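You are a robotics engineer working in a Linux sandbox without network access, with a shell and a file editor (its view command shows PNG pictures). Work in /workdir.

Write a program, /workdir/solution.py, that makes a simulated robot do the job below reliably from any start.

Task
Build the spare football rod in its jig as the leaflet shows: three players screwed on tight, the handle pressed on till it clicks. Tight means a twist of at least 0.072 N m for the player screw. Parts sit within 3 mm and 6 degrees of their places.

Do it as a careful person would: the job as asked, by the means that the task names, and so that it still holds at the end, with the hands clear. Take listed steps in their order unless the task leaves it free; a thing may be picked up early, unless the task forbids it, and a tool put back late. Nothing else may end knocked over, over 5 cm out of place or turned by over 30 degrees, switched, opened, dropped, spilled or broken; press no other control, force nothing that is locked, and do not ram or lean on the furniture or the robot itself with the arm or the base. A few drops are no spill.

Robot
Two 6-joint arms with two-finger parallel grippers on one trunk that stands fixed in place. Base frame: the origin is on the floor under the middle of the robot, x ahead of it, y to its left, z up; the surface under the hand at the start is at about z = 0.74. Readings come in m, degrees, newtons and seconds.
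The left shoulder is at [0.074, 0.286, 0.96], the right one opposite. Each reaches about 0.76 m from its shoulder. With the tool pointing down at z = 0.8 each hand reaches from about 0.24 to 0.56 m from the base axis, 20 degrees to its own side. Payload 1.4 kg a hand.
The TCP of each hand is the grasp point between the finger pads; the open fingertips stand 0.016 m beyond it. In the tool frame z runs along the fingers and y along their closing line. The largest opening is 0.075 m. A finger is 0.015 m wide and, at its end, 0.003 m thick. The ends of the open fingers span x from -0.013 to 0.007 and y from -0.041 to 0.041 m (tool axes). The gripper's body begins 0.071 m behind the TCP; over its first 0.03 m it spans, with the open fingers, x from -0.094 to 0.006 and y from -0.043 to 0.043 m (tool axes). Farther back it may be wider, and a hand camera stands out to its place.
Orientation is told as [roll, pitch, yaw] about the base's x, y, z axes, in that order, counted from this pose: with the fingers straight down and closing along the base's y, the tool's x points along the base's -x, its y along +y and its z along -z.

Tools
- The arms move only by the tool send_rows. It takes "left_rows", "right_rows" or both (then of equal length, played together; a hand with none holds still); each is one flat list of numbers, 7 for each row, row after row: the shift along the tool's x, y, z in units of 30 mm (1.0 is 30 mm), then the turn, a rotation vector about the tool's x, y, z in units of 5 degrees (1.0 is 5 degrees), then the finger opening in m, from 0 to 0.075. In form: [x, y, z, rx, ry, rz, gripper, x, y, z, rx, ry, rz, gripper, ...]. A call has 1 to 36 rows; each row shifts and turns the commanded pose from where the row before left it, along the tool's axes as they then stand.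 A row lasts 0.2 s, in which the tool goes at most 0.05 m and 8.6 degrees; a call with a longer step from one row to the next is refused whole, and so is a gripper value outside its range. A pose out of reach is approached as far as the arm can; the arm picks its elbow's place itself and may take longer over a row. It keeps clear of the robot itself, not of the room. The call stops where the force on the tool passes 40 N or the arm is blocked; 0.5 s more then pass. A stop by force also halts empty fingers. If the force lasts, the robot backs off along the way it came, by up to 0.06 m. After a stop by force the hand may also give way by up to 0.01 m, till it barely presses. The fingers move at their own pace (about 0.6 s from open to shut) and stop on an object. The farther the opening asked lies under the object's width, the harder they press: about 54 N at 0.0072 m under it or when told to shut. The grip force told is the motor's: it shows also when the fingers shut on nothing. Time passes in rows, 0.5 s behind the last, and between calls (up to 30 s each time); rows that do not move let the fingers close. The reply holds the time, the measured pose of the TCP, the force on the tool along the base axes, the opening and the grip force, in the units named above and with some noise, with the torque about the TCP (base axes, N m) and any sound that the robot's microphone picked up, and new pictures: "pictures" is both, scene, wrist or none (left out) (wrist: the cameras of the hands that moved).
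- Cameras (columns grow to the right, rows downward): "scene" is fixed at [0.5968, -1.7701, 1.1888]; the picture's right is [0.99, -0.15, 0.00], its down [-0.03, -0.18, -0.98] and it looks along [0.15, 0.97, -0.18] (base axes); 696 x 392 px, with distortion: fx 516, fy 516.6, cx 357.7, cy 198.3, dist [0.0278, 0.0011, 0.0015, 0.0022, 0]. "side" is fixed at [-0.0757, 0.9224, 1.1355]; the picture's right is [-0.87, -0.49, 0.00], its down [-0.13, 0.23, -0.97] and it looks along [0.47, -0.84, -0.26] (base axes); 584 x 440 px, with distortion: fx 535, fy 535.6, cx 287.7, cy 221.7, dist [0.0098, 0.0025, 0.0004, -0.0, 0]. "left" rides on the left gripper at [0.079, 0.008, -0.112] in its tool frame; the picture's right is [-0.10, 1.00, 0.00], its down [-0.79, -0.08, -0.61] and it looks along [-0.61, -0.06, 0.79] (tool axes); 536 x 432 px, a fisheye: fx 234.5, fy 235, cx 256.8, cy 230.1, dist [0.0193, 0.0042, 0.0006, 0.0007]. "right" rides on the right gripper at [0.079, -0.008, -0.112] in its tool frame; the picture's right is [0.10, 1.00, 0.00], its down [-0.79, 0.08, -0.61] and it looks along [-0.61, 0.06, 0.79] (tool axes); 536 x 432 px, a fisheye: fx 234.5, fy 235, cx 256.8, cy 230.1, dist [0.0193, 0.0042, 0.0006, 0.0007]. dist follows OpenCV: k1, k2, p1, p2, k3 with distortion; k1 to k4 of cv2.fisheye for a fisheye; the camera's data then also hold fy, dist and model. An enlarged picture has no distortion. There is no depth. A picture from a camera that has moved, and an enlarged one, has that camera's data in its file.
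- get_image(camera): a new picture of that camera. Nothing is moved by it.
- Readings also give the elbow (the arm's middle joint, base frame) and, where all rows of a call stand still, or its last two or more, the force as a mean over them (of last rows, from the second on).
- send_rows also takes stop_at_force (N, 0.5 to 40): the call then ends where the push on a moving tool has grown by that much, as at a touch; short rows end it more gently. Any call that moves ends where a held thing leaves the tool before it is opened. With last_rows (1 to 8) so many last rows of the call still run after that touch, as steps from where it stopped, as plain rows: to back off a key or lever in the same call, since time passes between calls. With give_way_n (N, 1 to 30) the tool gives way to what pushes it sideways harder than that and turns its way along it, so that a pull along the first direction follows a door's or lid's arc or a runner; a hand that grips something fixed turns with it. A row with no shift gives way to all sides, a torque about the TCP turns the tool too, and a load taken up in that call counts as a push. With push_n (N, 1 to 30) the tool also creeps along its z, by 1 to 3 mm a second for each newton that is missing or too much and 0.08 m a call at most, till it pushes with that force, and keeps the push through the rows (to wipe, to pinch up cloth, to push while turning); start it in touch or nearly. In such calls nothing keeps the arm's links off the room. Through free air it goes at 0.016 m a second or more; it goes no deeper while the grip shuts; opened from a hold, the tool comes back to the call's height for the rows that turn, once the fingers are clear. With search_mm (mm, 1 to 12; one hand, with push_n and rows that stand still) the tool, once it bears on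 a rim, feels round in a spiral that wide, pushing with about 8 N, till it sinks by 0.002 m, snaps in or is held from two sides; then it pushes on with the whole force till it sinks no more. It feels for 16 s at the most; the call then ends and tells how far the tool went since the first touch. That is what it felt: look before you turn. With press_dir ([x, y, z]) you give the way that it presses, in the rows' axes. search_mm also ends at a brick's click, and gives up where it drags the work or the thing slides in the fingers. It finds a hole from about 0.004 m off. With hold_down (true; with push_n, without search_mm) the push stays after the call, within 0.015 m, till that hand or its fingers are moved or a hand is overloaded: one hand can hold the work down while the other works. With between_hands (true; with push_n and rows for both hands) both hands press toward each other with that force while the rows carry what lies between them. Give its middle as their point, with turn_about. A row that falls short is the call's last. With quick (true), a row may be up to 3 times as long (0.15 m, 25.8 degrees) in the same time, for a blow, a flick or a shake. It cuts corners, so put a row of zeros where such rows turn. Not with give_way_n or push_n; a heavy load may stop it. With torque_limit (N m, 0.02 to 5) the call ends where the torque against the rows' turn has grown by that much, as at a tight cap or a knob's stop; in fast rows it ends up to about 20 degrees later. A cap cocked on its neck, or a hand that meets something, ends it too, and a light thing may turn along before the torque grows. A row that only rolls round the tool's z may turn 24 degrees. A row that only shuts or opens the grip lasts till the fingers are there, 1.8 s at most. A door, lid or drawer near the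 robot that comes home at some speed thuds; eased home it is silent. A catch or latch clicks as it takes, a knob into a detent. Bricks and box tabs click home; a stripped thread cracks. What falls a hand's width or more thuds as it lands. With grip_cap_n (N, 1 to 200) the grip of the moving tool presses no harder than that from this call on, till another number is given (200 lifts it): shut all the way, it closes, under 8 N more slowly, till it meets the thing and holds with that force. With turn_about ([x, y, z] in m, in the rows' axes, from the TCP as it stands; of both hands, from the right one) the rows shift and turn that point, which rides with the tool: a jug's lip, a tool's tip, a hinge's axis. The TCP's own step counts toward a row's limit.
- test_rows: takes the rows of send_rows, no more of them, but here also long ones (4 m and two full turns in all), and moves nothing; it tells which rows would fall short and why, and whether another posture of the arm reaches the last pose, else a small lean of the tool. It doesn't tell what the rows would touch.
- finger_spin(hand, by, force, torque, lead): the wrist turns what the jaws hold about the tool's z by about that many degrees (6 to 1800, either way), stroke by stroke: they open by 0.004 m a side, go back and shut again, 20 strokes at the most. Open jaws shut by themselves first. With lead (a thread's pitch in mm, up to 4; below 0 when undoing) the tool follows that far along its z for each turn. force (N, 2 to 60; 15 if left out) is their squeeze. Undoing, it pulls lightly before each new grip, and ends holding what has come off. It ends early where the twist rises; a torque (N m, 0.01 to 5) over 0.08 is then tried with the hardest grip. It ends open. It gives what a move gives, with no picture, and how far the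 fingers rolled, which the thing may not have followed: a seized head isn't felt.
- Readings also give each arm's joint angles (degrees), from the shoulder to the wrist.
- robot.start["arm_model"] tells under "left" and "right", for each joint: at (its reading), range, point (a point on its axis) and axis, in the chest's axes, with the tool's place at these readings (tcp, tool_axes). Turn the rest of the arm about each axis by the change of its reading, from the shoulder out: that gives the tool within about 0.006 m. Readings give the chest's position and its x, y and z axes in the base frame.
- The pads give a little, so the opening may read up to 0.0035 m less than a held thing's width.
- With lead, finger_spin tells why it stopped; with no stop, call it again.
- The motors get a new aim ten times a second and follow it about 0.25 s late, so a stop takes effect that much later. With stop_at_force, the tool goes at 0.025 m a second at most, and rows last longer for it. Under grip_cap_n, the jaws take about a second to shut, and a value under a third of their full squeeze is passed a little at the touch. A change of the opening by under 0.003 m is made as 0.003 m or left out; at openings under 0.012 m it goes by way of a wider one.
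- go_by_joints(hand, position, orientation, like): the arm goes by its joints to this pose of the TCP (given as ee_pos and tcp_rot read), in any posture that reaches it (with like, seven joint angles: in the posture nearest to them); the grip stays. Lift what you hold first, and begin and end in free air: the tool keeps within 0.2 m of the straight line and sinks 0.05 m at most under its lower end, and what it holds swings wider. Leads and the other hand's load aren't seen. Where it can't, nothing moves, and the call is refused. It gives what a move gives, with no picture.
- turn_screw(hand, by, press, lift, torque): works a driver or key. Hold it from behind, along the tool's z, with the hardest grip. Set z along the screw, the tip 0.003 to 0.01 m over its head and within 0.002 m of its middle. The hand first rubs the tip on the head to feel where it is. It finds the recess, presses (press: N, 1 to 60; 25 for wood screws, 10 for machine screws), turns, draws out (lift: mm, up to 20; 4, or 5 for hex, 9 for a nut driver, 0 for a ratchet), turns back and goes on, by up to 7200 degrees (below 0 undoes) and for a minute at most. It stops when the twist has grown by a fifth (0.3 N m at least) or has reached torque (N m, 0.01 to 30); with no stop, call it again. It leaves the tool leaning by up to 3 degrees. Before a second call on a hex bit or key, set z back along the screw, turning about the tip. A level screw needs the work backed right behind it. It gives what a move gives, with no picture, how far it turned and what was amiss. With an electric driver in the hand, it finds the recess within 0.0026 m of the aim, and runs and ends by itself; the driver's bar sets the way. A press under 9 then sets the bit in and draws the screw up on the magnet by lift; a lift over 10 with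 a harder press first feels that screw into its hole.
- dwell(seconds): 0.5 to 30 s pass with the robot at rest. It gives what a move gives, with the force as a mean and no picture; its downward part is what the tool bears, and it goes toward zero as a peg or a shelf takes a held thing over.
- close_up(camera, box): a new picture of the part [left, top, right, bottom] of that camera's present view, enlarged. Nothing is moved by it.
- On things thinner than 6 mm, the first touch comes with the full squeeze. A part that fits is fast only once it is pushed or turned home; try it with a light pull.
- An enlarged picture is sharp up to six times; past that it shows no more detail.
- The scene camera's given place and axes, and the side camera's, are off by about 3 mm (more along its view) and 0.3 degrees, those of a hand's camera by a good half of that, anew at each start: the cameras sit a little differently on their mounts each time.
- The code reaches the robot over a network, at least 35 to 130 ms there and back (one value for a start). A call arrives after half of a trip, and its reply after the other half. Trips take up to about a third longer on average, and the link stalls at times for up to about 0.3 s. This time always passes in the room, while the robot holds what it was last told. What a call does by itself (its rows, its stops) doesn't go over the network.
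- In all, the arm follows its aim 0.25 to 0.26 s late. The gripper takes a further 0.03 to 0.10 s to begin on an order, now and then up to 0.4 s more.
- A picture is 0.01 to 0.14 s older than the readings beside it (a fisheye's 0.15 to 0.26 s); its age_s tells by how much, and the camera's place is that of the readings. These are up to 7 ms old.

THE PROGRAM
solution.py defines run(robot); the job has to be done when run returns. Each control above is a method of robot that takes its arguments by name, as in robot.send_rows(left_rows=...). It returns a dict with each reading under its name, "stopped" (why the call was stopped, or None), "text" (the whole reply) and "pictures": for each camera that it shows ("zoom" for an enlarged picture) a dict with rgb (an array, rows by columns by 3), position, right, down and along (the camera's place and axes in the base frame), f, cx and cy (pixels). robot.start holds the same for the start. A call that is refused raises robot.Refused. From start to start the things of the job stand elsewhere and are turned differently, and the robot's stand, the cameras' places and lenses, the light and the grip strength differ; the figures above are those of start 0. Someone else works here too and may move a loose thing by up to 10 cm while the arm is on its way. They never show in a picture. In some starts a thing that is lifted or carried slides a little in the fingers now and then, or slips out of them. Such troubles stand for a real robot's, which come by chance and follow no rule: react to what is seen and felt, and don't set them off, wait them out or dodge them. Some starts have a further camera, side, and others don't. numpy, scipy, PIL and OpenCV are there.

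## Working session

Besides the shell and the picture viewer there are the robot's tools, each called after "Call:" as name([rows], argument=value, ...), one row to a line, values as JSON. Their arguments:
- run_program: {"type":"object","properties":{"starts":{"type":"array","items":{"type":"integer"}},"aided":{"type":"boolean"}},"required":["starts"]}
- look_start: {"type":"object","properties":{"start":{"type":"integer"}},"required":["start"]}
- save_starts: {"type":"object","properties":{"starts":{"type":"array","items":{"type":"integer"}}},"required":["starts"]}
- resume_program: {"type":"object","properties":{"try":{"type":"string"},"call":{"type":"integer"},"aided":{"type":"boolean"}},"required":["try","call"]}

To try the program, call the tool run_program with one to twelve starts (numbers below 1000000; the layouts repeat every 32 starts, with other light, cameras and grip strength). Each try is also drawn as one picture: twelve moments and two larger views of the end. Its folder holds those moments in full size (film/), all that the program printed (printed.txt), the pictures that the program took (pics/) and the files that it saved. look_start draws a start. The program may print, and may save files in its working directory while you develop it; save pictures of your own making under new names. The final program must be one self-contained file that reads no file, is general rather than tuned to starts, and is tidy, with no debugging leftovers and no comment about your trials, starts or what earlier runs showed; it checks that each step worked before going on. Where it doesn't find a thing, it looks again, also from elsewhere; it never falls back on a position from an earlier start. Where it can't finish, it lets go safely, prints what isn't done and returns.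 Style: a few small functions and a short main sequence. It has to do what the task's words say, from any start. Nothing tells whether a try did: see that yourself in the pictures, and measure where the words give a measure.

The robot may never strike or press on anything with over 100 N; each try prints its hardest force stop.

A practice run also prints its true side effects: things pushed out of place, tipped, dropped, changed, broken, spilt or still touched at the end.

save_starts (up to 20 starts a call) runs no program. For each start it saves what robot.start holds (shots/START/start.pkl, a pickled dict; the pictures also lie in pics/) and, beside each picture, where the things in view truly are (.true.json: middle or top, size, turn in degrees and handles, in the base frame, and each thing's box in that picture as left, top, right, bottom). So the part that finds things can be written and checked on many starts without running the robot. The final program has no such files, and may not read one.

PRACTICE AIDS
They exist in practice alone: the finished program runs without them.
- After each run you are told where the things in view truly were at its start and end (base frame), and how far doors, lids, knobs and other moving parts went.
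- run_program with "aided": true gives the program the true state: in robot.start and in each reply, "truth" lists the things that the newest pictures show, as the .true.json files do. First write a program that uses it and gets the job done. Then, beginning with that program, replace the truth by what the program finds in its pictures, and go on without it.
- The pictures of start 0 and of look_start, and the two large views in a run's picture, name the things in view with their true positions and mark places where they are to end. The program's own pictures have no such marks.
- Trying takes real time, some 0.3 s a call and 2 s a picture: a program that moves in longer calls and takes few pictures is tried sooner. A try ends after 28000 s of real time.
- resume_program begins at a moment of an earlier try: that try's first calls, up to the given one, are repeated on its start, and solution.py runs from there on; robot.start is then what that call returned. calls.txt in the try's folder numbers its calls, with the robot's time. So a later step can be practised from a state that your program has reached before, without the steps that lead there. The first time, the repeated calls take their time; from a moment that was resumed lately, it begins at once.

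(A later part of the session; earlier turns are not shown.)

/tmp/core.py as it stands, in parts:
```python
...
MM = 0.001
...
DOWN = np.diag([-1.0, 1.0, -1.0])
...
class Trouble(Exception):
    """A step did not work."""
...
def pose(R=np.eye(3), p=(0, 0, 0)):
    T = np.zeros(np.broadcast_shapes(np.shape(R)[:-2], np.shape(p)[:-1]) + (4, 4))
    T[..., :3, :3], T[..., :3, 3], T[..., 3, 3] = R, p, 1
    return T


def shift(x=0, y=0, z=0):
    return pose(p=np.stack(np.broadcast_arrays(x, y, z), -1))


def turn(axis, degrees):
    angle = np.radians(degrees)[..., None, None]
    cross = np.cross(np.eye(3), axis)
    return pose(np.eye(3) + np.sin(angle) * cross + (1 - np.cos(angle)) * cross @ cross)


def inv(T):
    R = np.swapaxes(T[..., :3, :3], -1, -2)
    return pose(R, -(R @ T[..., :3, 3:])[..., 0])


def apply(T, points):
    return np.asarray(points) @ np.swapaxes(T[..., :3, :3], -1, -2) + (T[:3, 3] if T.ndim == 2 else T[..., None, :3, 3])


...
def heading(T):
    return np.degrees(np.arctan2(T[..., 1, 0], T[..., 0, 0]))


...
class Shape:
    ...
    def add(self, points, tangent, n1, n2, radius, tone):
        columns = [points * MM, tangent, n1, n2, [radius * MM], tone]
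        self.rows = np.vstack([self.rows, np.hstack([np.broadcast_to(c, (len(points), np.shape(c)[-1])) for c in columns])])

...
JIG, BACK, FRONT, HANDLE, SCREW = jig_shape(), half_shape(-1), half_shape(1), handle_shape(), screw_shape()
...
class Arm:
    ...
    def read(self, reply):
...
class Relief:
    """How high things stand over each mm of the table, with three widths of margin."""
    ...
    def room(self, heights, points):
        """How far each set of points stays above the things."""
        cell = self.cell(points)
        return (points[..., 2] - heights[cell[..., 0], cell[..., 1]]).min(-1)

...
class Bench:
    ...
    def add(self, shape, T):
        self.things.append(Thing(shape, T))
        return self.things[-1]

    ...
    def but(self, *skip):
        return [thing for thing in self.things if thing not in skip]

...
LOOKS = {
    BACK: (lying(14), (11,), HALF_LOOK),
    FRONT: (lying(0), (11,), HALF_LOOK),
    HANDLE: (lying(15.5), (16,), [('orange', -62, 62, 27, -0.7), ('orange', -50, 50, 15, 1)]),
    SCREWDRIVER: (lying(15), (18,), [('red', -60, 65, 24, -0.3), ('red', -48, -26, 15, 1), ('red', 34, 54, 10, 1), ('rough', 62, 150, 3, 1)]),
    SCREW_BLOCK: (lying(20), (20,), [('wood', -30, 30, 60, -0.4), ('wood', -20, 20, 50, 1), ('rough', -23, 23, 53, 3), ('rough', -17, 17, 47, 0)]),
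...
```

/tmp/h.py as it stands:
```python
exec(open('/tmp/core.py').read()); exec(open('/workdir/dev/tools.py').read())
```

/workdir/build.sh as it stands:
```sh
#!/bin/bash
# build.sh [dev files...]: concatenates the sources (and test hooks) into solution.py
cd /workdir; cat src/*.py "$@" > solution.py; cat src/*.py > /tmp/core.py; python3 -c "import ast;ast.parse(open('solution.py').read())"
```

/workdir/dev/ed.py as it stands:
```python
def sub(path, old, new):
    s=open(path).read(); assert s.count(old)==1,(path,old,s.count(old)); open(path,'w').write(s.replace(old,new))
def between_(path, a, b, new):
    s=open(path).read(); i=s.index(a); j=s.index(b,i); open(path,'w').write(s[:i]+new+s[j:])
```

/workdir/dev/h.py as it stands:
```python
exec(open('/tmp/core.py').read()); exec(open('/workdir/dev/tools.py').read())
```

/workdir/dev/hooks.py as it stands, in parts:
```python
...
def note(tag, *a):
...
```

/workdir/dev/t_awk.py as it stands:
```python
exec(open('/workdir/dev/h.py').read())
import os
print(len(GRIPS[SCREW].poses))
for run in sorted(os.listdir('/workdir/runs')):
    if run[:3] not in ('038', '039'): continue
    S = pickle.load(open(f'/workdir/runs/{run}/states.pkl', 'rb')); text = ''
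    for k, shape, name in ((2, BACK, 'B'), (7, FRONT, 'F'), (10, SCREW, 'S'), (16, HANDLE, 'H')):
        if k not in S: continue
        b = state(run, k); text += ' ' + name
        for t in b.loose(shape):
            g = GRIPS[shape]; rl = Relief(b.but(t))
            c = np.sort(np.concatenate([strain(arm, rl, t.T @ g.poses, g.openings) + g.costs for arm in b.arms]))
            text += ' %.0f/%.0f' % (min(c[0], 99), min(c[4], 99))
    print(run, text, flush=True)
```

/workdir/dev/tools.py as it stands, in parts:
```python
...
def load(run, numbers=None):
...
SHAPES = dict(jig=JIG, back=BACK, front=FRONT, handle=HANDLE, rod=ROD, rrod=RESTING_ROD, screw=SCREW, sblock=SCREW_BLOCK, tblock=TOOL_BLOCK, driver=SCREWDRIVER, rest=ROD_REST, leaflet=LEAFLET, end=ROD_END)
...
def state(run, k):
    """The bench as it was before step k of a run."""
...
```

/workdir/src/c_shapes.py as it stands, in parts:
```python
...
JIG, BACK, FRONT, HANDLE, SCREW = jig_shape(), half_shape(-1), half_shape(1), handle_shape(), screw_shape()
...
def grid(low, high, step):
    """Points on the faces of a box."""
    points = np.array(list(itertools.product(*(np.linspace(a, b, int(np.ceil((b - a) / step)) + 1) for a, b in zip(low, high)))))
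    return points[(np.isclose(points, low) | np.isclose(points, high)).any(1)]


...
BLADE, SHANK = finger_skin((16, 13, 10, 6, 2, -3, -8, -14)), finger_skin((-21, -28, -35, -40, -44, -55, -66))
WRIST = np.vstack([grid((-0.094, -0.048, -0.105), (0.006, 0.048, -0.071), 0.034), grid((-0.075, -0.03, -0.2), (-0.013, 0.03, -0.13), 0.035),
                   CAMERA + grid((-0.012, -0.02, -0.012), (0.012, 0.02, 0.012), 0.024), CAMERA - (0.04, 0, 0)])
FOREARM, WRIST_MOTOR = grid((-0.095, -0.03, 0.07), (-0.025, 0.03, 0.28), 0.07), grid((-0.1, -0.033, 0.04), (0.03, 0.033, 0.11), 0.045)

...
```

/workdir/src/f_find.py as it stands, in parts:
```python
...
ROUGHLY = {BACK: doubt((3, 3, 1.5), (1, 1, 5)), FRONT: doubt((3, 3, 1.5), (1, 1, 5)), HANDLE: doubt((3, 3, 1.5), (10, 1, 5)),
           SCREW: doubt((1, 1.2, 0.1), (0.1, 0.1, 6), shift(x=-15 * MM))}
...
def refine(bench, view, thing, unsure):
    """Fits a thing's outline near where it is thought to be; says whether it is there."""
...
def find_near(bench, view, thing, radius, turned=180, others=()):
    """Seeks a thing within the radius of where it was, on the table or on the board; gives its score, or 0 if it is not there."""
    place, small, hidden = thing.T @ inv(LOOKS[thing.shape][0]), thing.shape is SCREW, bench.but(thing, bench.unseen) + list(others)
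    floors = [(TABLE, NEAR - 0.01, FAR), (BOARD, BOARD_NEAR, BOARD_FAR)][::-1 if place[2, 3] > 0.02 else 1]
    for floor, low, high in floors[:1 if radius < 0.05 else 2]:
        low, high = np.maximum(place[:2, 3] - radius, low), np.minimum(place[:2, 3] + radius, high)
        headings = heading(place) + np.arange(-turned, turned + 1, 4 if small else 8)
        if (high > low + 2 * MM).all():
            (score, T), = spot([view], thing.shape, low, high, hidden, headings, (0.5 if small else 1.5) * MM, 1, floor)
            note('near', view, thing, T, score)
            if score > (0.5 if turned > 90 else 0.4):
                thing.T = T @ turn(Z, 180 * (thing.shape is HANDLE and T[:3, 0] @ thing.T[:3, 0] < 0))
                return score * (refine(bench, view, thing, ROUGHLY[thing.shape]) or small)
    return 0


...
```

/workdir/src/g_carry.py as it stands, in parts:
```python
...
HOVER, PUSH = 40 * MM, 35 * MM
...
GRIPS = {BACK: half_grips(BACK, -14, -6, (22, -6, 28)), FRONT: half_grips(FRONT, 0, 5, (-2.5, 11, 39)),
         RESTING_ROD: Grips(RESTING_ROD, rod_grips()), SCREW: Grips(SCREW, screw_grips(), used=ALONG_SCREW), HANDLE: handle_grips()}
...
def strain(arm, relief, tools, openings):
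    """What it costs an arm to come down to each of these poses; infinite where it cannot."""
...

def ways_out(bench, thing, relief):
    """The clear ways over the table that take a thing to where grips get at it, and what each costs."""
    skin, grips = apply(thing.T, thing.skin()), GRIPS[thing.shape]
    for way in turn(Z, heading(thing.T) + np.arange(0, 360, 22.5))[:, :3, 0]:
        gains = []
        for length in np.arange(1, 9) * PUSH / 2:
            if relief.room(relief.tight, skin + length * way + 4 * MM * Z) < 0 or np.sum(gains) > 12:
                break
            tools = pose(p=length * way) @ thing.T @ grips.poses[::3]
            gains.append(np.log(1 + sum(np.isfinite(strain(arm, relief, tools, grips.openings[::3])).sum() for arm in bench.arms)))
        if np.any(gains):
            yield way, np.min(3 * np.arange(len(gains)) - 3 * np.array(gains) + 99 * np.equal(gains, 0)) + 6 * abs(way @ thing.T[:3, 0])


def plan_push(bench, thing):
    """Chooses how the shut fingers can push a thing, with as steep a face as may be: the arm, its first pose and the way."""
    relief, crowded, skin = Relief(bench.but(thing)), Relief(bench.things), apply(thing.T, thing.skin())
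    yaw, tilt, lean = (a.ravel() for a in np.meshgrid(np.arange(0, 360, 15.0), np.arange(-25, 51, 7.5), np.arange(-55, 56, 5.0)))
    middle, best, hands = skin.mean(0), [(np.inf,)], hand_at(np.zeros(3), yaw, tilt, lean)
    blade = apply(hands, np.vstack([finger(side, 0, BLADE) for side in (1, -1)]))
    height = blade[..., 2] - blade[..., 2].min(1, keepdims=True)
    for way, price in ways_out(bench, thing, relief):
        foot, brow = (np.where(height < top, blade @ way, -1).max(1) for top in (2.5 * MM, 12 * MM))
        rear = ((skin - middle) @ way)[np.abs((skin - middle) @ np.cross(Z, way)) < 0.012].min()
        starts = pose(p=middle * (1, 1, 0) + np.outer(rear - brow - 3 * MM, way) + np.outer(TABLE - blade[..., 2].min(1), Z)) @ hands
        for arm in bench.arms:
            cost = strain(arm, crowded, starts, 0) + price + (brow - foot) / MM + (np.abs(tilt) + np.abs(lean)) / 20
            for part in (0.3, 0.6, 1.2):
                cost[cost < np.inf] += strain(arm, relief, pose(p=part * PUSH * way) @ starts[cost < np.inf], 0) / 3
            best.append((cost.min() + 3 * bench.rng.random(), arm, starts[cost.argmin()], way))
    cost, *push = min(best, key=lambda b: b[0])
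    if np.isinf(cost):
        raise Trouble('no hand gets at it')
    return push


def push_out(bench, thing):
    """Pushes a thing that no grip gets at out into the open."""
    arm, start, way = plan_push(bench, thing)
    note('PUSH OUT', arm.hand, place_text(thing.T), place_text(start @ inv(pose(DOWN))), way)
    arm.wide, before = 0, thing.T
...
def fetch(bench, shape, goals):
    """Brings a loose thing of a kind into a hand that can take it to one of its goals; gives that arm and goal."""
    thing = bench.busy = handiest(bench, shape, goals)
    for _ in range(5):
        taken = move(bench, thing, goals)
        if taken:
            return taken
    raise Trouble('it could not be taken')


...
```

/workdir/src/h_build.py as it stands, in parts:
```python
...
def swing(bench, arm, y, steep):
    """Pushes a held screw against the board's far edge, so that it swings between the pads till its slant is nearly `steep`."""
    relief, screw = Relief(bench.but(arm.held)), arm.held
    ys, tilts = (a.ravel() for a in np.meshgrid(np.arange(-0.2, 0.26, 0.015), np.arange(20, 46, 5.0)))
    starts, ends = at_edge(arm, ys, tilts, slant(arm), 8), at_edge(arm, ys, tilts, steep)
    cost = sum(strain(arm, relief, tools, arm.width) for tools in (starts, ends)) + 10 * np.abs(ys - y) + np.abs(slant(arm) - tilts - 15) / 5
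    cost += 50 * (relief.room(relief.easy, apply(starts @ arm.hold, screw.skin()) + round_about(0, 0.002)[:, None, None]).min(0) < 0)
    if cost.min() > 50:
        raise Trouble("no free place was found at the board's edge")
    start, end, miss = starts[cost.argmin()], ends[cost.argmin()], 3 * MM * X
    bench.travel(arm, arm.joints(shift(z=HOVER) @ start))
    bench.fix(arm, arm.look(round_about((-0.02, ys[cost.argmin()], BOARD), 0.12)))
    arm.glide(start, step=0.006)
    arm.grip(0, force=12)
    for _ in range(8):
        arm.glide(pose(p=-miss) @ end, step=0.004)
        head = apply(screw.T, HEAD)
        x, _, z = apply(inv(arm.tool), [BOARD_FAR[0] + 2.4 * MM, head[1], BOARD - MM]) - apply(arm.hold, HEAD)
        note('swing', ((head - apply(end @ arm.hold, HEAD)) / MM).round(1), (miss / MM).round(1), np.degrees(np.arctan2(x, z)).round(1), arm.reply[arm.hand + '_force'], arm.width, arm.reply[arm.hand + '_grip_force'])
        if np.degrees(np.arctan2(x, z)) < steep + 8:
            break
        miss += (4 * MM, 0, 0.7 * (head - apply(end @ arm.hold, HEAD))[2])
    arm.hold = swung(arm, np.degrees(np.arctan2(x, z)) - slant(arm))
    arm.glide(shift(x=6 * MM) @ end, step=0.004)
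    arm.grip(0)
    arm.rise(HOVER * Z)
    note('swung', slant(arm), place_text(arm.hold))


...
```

```bash
cd /workdir; grep -E "TROUBLE|PLAN|PUSH|width|STEP" runs/041_start19/notes.txt | cut -c1-220; python3 - <<'E'
exec(open('/workdir/dev/h.py').read())
b = state('038_start7', 16)
for t in b.things: print([k for k, v in SHAPES.items() if v is t.shape], (t.T[:3, 3]*1000).round(), heading(t.T).round())
E
grep -E "PLAN" runs/038_start7/notes.txt | tail -3 | cut -c1-220
```

```text
[469] STEP 12 setting the middle screw clock 722.3 722.3
[472] PLAN 38.7 right screw (232.0 -298.9 -39.2 | -0.1 4.4 89.4) grip (10.4 9.1 18.8 | -26.9 -50.0 -24.8) 0.0498 to (-140.0 -95.0 -39.2 | 0.0 4.3 90.0) False
[476] TROUBLE setting the middle screw it is not where it was
[479] STEP 112 setting the middle screw clock 722.3 733.3
[482] PUSH OUT right (235.1 -299.3 -39.2 | 0.0 4.4 89.8) (231.5 -312.8 -32.2 | 55.0 1.4 -73.0) [-0.38  0.93  0.  ]
[497] PUSH OUT right (228.2 -265.3 -39.2 | 0.7 4.3 110.4) (232.4 -280.5 -32.2 | 55.0 1.4 -73.0) [-0.68  0.73  0.  ]
[511] PUSH OUT right (217.8 -242.8 -39.2 | 0.4 4.3 111.6) (226.4 -250.1 -30.7 | -53.6 -28.5 107.9) [-0.92  0.4   0.  ]
[528] PLAN 29.1 right screw (183.3 -220.9 -39.4 | -0.2 4.4 64.9) grip (4.7 5.5 14.1 | -32.1 -50.0 24.1) 0.0251 to (-140.0 -65.0 -39.2 | 0.0 4.3 90.0) False
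[542] width 0.0
[542] TROUBLE setting the middle screw the fingers did not shut on it
[545] STEP 212 setting the middle screw clock 722.3 834.8
[548] PLAN 43.5 right screw (183.7 -222.1 -39.2 | -0.4 4.3 62.3) grip (5.2 5.4 14.8 | -29.3 -45.7 20.3) 0.0251 to (-140.0 -65.0 -39.2 | 0.0 4.3 90.0) False
[557] width 0.0
[557] TROUBLE setting the middle screw the fingers did not shut on it
[560] STEP 312 setting the middle screw clock 722.3 854.4
[626] PLAN 34.8 right screw (199.6 -226.0 -39.3 | 0.4 4.3 88.6) grip (8.2 8.4 16.6 | -28.6 -50.3 -8.5) 0.0376 to (-140.0 -65.0 -39.2 | 0.0 4.3 90.0) False
[630] TROUBLE setting the middle screw it is not where it was
[633] STEP 412 setting the middle screw clock 956.6 978.9
[636] PLAN 50.2 right screw (203.3 -225.2 -39.2 | 0.4 4.4 89.2) grip (8.2 8.4 16.6 | -28.6 -50.3 -8.5) 0.0376 to (-140.0 -65.0 -39.2 | 0.0 4.3 90.0) False
[640] TROUBLE setting the middle screw it is not where it was
[643] STEP 512 setting the middle screw clock 956.6 989.6
[646] PLAN 65.5 right screw (202.7 -224.8 -39.2 | 0.4 4.4 89.8) grip (8.2 8.4 16.6 | -28.6 -50.3 -8.5) 0.0376 to (-147.5 -63.0 -39.2 | 0.0 4.3 60.0) False
[650] TROUBLE setting the middle screw it is not where it was
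[653] STEP 612 setting the middle screw clock 956.6 1000.5
[711] PLAN 35.3 right screw (202.5 -225.3 -39.3 | 0.2 4.4 87.6) grip (8.2 8.4 16.6 | -28.6 -50.3 -8.5) 0.0376 to (-140.0 -65.0 -39.2 | 0.0 4.3 90.0) False
[715] TROUBLE setting the middle screw it is not where it was
[718] STEP 712 setting the middle screw clock 1083.4 1105.8
[721] PLAN 51.4 right screw (203.3 -224.9 -39.3 | 0.1 4.4 88.9) grip (8.2 8.4 16.6 | -28.6 -50.3 -8.5) 0.0376 to (-140.0 -65.0 -39.2 | 0.0 4.3 90.0) False
[725] TROUBLE setting the middle screw it is not where it was
['jig'] [0. 0. 0.] 0.0
['back'] [  0. 190.   0.] 0.0
['back'] [   0. -190.    0.] 0.0
['front'] [   0. -190.    0.] 0.0
['front'] [  0. 190.   0.] 0.0
['front'] [0. 0. 0.] 0.0
['back'] [0. 0. 0.] 0.0
['handle'] [  98. -351.  -28.] 108.0
['driver'] [-68. 327. -29.] 21.0
['rod'] [0. 0. 0.] 90.0
['leaflet'] [215. -88. -44.] -5.0
['tblock'] [  56. -485.   26.] 0.0
['sblock'] [ -60. -332.  -24.] -0.0
['screw'] [  -0. -190.   18.] -2.0
['screw'] [  0. 190.  19.] 1.0
['screw'] [ 0.  0. 19.] 5.0
['rest'] [109.  80. -19.] 90.0
[658] PLAN 0.5 left screw (-143.1 -93.3 -39.2 | 0.0 4.4 72.0) grip (0.6 0.0 12.4 | 0.0 26.3 180.0) 0.021 to (0.0 0.0 45.0 | 0.0 45.0 120.0) True
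[1304] PLAN 17.2 right handle (108.2 -376.8 -26.8 | -0.4 -0.0 113.3) grip (7.7 2.1 7.9 | 0.0 -30.0 -165.0) 0.0529 to (60.0 -380.0 -28.5 | 0.0 0.0 180.0) False
[1335] PLAN 1.2 right handle (57.2 -384.0 -27.1 | 0.3 -0.3 -178.3) grip (10.8 -0.0 7.8 | 0.0 -10.0 180.0) 0.047 to (-0.0 -384.0 0.0 | -45.0 0.0 90.0) True
```

```bash
cd /workdir; python3 - <<'E'
exec(open('/workdir/dev/ed.py').read())
between_('src/g_carry.py', 'def ways_out', 'def plan_push', '''def awkwardness(bench, relief, shape, T):
    """What the five best grips on a thing at T cost on average; 30 if there is none."""
    grips = GRIPS[shape]
    costs = [strain(arm, relief, T @ grips.poses, grips.openings) + grips.costs for arm in bench.arms]
    return np.minimum(np.sort(costs, axis=None)[:5], 30).mean()


def ways_out(bench, thing, relief):
    """The clear ways over the table that take a thing to where grips get at it better, and what each costs."""
    skin, now = apply(thing.T, thing.skin()), awkwardness(bench, relief, thing.shape, thing.T)
    for way in turn(Z, heading(thing.T) + np.arange(0, 360, 22.5))[:, :3, 0]:
        costs = []
        for length in np.arange(1, 9) * PUSH / 2:
            if relief.room(relief.tight, skin + length * way + 4 * MM * Z) < 0 or min(costs, default=30) < 10:
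                break
            costs.append(awkwardness(bench, relief, thing.shape, pose(p=length * way) @ thing.T))
        if min(costs, default=now) < now - 3:
            yield way, np.min(costs + 2 * np.arange(len(costs))) + 6 * abs(way @ thing.T[:3, 0])


''')
sub('src/g_carry.py', '''    cost, *push = min(best, key=lambda b: b[0])
    if np.isinf(cost):
        raise Trouble('no hand gets at it')
    return push


def push_out(bench, thing):
    """Pushes a thing that no grip gets at out into the open."""
    arm, start, way = plan_push(bench, thing)
''', '''    cost, *push = min(best, key=lambda b: b[0])
    return push if np.isfinite(cost) else None


def push_out(bench, thing, arm, start, way):
    """Pushes a thing that is hard to get at out into the open."""
''')
sub('src/g_carry.py', '''    if np.isinf(cost):
        return push_out(bench, thing)
    note('plan', arm, thing, n, place, direct, cost)
''', '''    awkward = awkwardness(bench, Relief(bench.but(thing)), thing.shape, thing.T) > 19 - 2 * thing.troubles
    push = awkward and plan_push(bench, thing)
    if push:
        return push_out(bench, thing, *push)
    if np.isinf(cost):
        raise Trouble('no hand gets at it')
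    note('plan', arm, thing, n, place, direct, cost)
''')
sub('src/g_carry.py', '''    for _ in range(5):
        taken = move''', '''    for _ in range(8):
        taken = move''')
E
./build.sh dev/hooks.py
cat > dev/t_push.py <<'E'
exec(open('/workdir/dev/h.py').read())
import time as _t
cases = [('039_start19', 232, -299, 89, 0), ('039_start19', 183.3, -221, 65, 0), ('039_start19', 199.6, -226, 88.6, 0), ('039_start15', 165, -79, -142, 0), ('039_start14', -101, -141, -110.5, 0), ('039_start17', 64.5, -41, 75, 0), ('039_start15', 187, -63, -142, 0)] + pickle.load(open('/tmp/bad1.pkl', 'rb'))[:9]
for run, x, y, h, r in cases[int(sys.argv[1])::2]:
    b = state(run, 12); b.things = [t for t in b.things if t.shape is not SCREW or t.placed]
    s = b.add(SCREW, shift(x*MM, y*MM) @ turn(Z, h) @ LOOKS[SCREW][0]); text = ''; t0 = _t.time(); g = GRIPS[SCREW]
    for _ in range(7):
        rl = Relief(b.but(s)); cost = awkwardness(b, rl, SCREW, s.T); text += ' [%.0f]' % cost
        if cost <= 19: break
        push = plan_push(b, s)
        if not push: text += ' NO PUSH'; break
        a, start, way = push
        s.T = pose(p=0.7 * PUSH * way) @ s.T; text += ' %s %s %.0f;' % (a.hand[0], Rotation.from_matrix((start @ inv(pose(DOWN)))[:3, :3]).as_euler('yxz', degrees=True).round(), np.degrees(np.arctan2(way[1], way[0])))
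    print(run[9:], '%4.0f %4.0f %4.0f r%.2f' % (x, y, h, r), '%.0fs' % (_t.time() - t0), text, flush=True)
E
(timeout 550 python3 dev/t_push.py 0 > /tmp/p0.txt 2>&1 & timeout 550 python3 dev/t_push.py 1 > /tmp/p1.txt 2>&1; wait); cat /tmp/p0.txt /tmp/p1.txt
```

```text
19  232 -299   89 r0.00 6s  [30] r [-43. -45.  75.] 156; [30] r [  2.  50. -75.] 134; [16]
19  200 -226   89 r0.00 16s  [30] r [-20. -50.  90.] -91; [30] r [ -5.  45. -75.] 111; [30] r [  3.  45. -75.] 179; [25] r [ -5. -40. 105.] -69; [30] r [ -5.  40. -75.] 179; [16]
14 -101 -141 -110 r0.00 0s  [17]
15  187  -63 -142 r0.00 8s  [30] l [ -5. -55.  60.] -120; [19] l [  3. -50.  75.] -97; [20] r [-12. -40. 120.] -52; [17]
15  102 -543  291 r0.59 2s  [30] r [-27.  50. -30.] -24; [13]
15  169 -493  290 r0.63 3s  [30] NO PUSH
15  198  -89  326 r0.69 10s  [30] r [ -5.  45. -75.] 101; [30] r [ -5.  45. -75.] 101; [26] r [-12.  50. -60.] 79; [22] l [   2.   50. -105.] 79; [17]
15  171 -515  113 r0.64 3s  [30] NO PUSH
19  183 -221   65 r0.00 0s  [18]
15  165  -79 -142 r0.00 3s  [21] r [-12. -40. 120.] -52; [18]
17   64  -41   75 r0.00 0s  [9]
14  138 -477  139 r0.59 3s  [30] NO PUSH
15  216 -530  139 r0.69 3s  [30] NO PUSH
15  151 -445  116 r0.61 3s  [30] NO PUSH
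15  235 -488  285 r0.70 3s  [30] NO PUSH
15   62  -90  264 r0.57 8s  [30] r [-35.  -5.  90.] 84; [30] r [-28. -10.  90.] 84; [30] l [-27.  10. -90.] 84; [17]
```

```bash
cd /workdir; python3 - <<'E'
exec(open('/workdir/dev/ed.py').read())
sub('src/f_find.py', '''            if score > (0.5 if turned > 90 else 0.4):
                thing.T = T @ turn(Z, 180 * (thing.shape is HANDLE and T[:3, 0] @ thing.T[:3, 0] < 0))
                return score * (refine(bench, view, thing, ROUGHLY[thing.shape]) or small)
    return 0
''', '''            sure, before = score > (0.5 if turned > 90 else 0.4), thing.T
            if sure or (turned < 90 and score > 0.25):
                thing.T = T @ turn(Z, 180 * (thing.shape is HANDLE and T[:3, 0] @ before[:3, 0] < 0))
                if refine(bench, view, thing, ROUGHLY[thing.shape]) or (small and sure):
                    return score
                thing.T = thing.T if sure else before
    return 0
''')
sub('src/c_shapes.py', "grid((-0.075, -0.03, -0.2), (-0.013, 0.03, -0.13), 0.035)", "grid((-0.08, -0.038, -0.2), (-0.008, 0.038, -0.13), 0.038)")
sub('src/c_shapes.py', "FOREARM, WRIST_MOTOR = grid((-0.095, -0.03, 0.07), (-0.025, 0.03, 0.28), 0.07), grid((-0.1, -0.033, 0.04), (0.03, 0.033, 0.11), 0.045)",
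 "FOREARM = grid((-0.095, -0.039, 0.07), (-0.025, 0.039, 0.28), 0.04)\nWRIST_MOTOR = grid((-0.1, -0.033, 0.04), (0.038, 0.033, 0.11), 0.047)")
E
./build.sh dev/hooks.py; python3 dev/t_awk.py; cat mkstate.py
```

```text
2280
038_start10  B 0/2 0/2 0/1 F 0/0 0/2 2/3 S 3/5 2/3 10/16 H 10/14
038_start11  B 0/0 2/4 0/0 F 0/2 0/0 0/2 S 2/3 0/2 6/8 H 0/2
038_start2  B 0/1 0/0 0/2 F 0/1 0/0 0/2 S 2/3 4/6 4/6 H 0/1
038_start32  B 0/2 0/1 0/0 F 0/1 4/8 0/2 S 2/3 2/3 0/2 H 3/4
038_start33  B 0/2 0/2 0/1 F 2/4 0/0 0/0 S 0/2 6/8 11/13 H 0/0
038_start35  B 0/1 2/3 3/4 F 0/0 1/2 0/2 S 2/3 2/3 0/2 H 2/2
038_start36  B 0/1 0/2 0/0 F 0/2 0/0 2/4 S 8/10 11/16 10/13 H 0/0
038_start5  B 0/0 0/2 0/2 F 0/2 0/0 8/11 S 2/4 2/3 2/2 H 0/0
038_start6  B 0/2 0/0 0/0 F 0/1 0/2 0/2 S 2/4 0/2 12/15 H 0/6
038_start7  B 0/2 2/2 6/23 F 0/1 0/1 0/2 S 2/3 0/2 13/18 H 99/99
038_start8  B 0/2 0/0 2/4 F 0/0 0/2 0/0 S 0/2 4/7 0/2 H 0/1
038_start9  B 2/4 0/2 0/1 F 0/0 0/0 0/0 S 4/5 2/3 11/13 H 0/0
039_start10  B 0/1 0/2 0/1 F 0/0 0/2 2/3 S 3/5 2/3 14/17 H 10/14
039_start12  B 0/1 0/2 0/2 F 0/0 2/2 0/2 S 2/3 2/3 2/3 H 0/0
039_start13  B 0/1 0/2 0/2 F 0/0 0/0 0/0 S 0/2 3/5 2/3 H 0/0
039_start14  B 0/0 0/0 0/0 F 0/0 0/0 0/0 S 0/2 15/18 7/9
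039_start15  B 0/0 0/0 2/2 F 0/2 0/0 2/2 S 0/2 0/2
039_start16  B 0/2 0/0 3/4
039_start17  B 0/0 0/2 0/2 F 0/2 0/0 0/1 S 2/4 2/4 7/13
039_start18  B 0/2 0/2 0/2 F 2/2 0/2 0/0 S 2/2 2/3 0/2 H 0/0
039_start19  B 0/2 0/0 0/2 F 0/0 0/0 2/2 S 0/2 2/2 99/99
039_start20  B 0/0 0/0 0/2 F 0/0 0/2 0/2 S 2/4 14/18 15/17 H 0/0
039_start21  B 0/2 0/1 0/2 F 0/0 0/0 0/2 S 5/8 2/3 2/3 H 2/2
039_start6  B 0/2 0/0 0/0 F 0/1 0/2 0/2 S 2/4 0/2 12/14 H 5/7
import sys,base64,pickle
run,k=sys.argv[1],int(sys.argv[2])
s=pickle.load(open(f'/workdir/runs/{run}/states.pkl','rb'))[k]
until=f'CTX["until"] = {sys.argv[3]}\n' if len(sys.argv)>3 else ''
open('/workdir/dev/state.py','w').write('\nimport base64\nSTATE = base64.b64decode(%r)\n'%base64.b64encode(s)+until)
print('call',pickle.loads(s)['n'])
```

```bash
cd /workdir; ./build.sh dev/hooks.py; grep -c "^STATE =" solution.py; cp -r src dev/src_v6
```

```text
0
```

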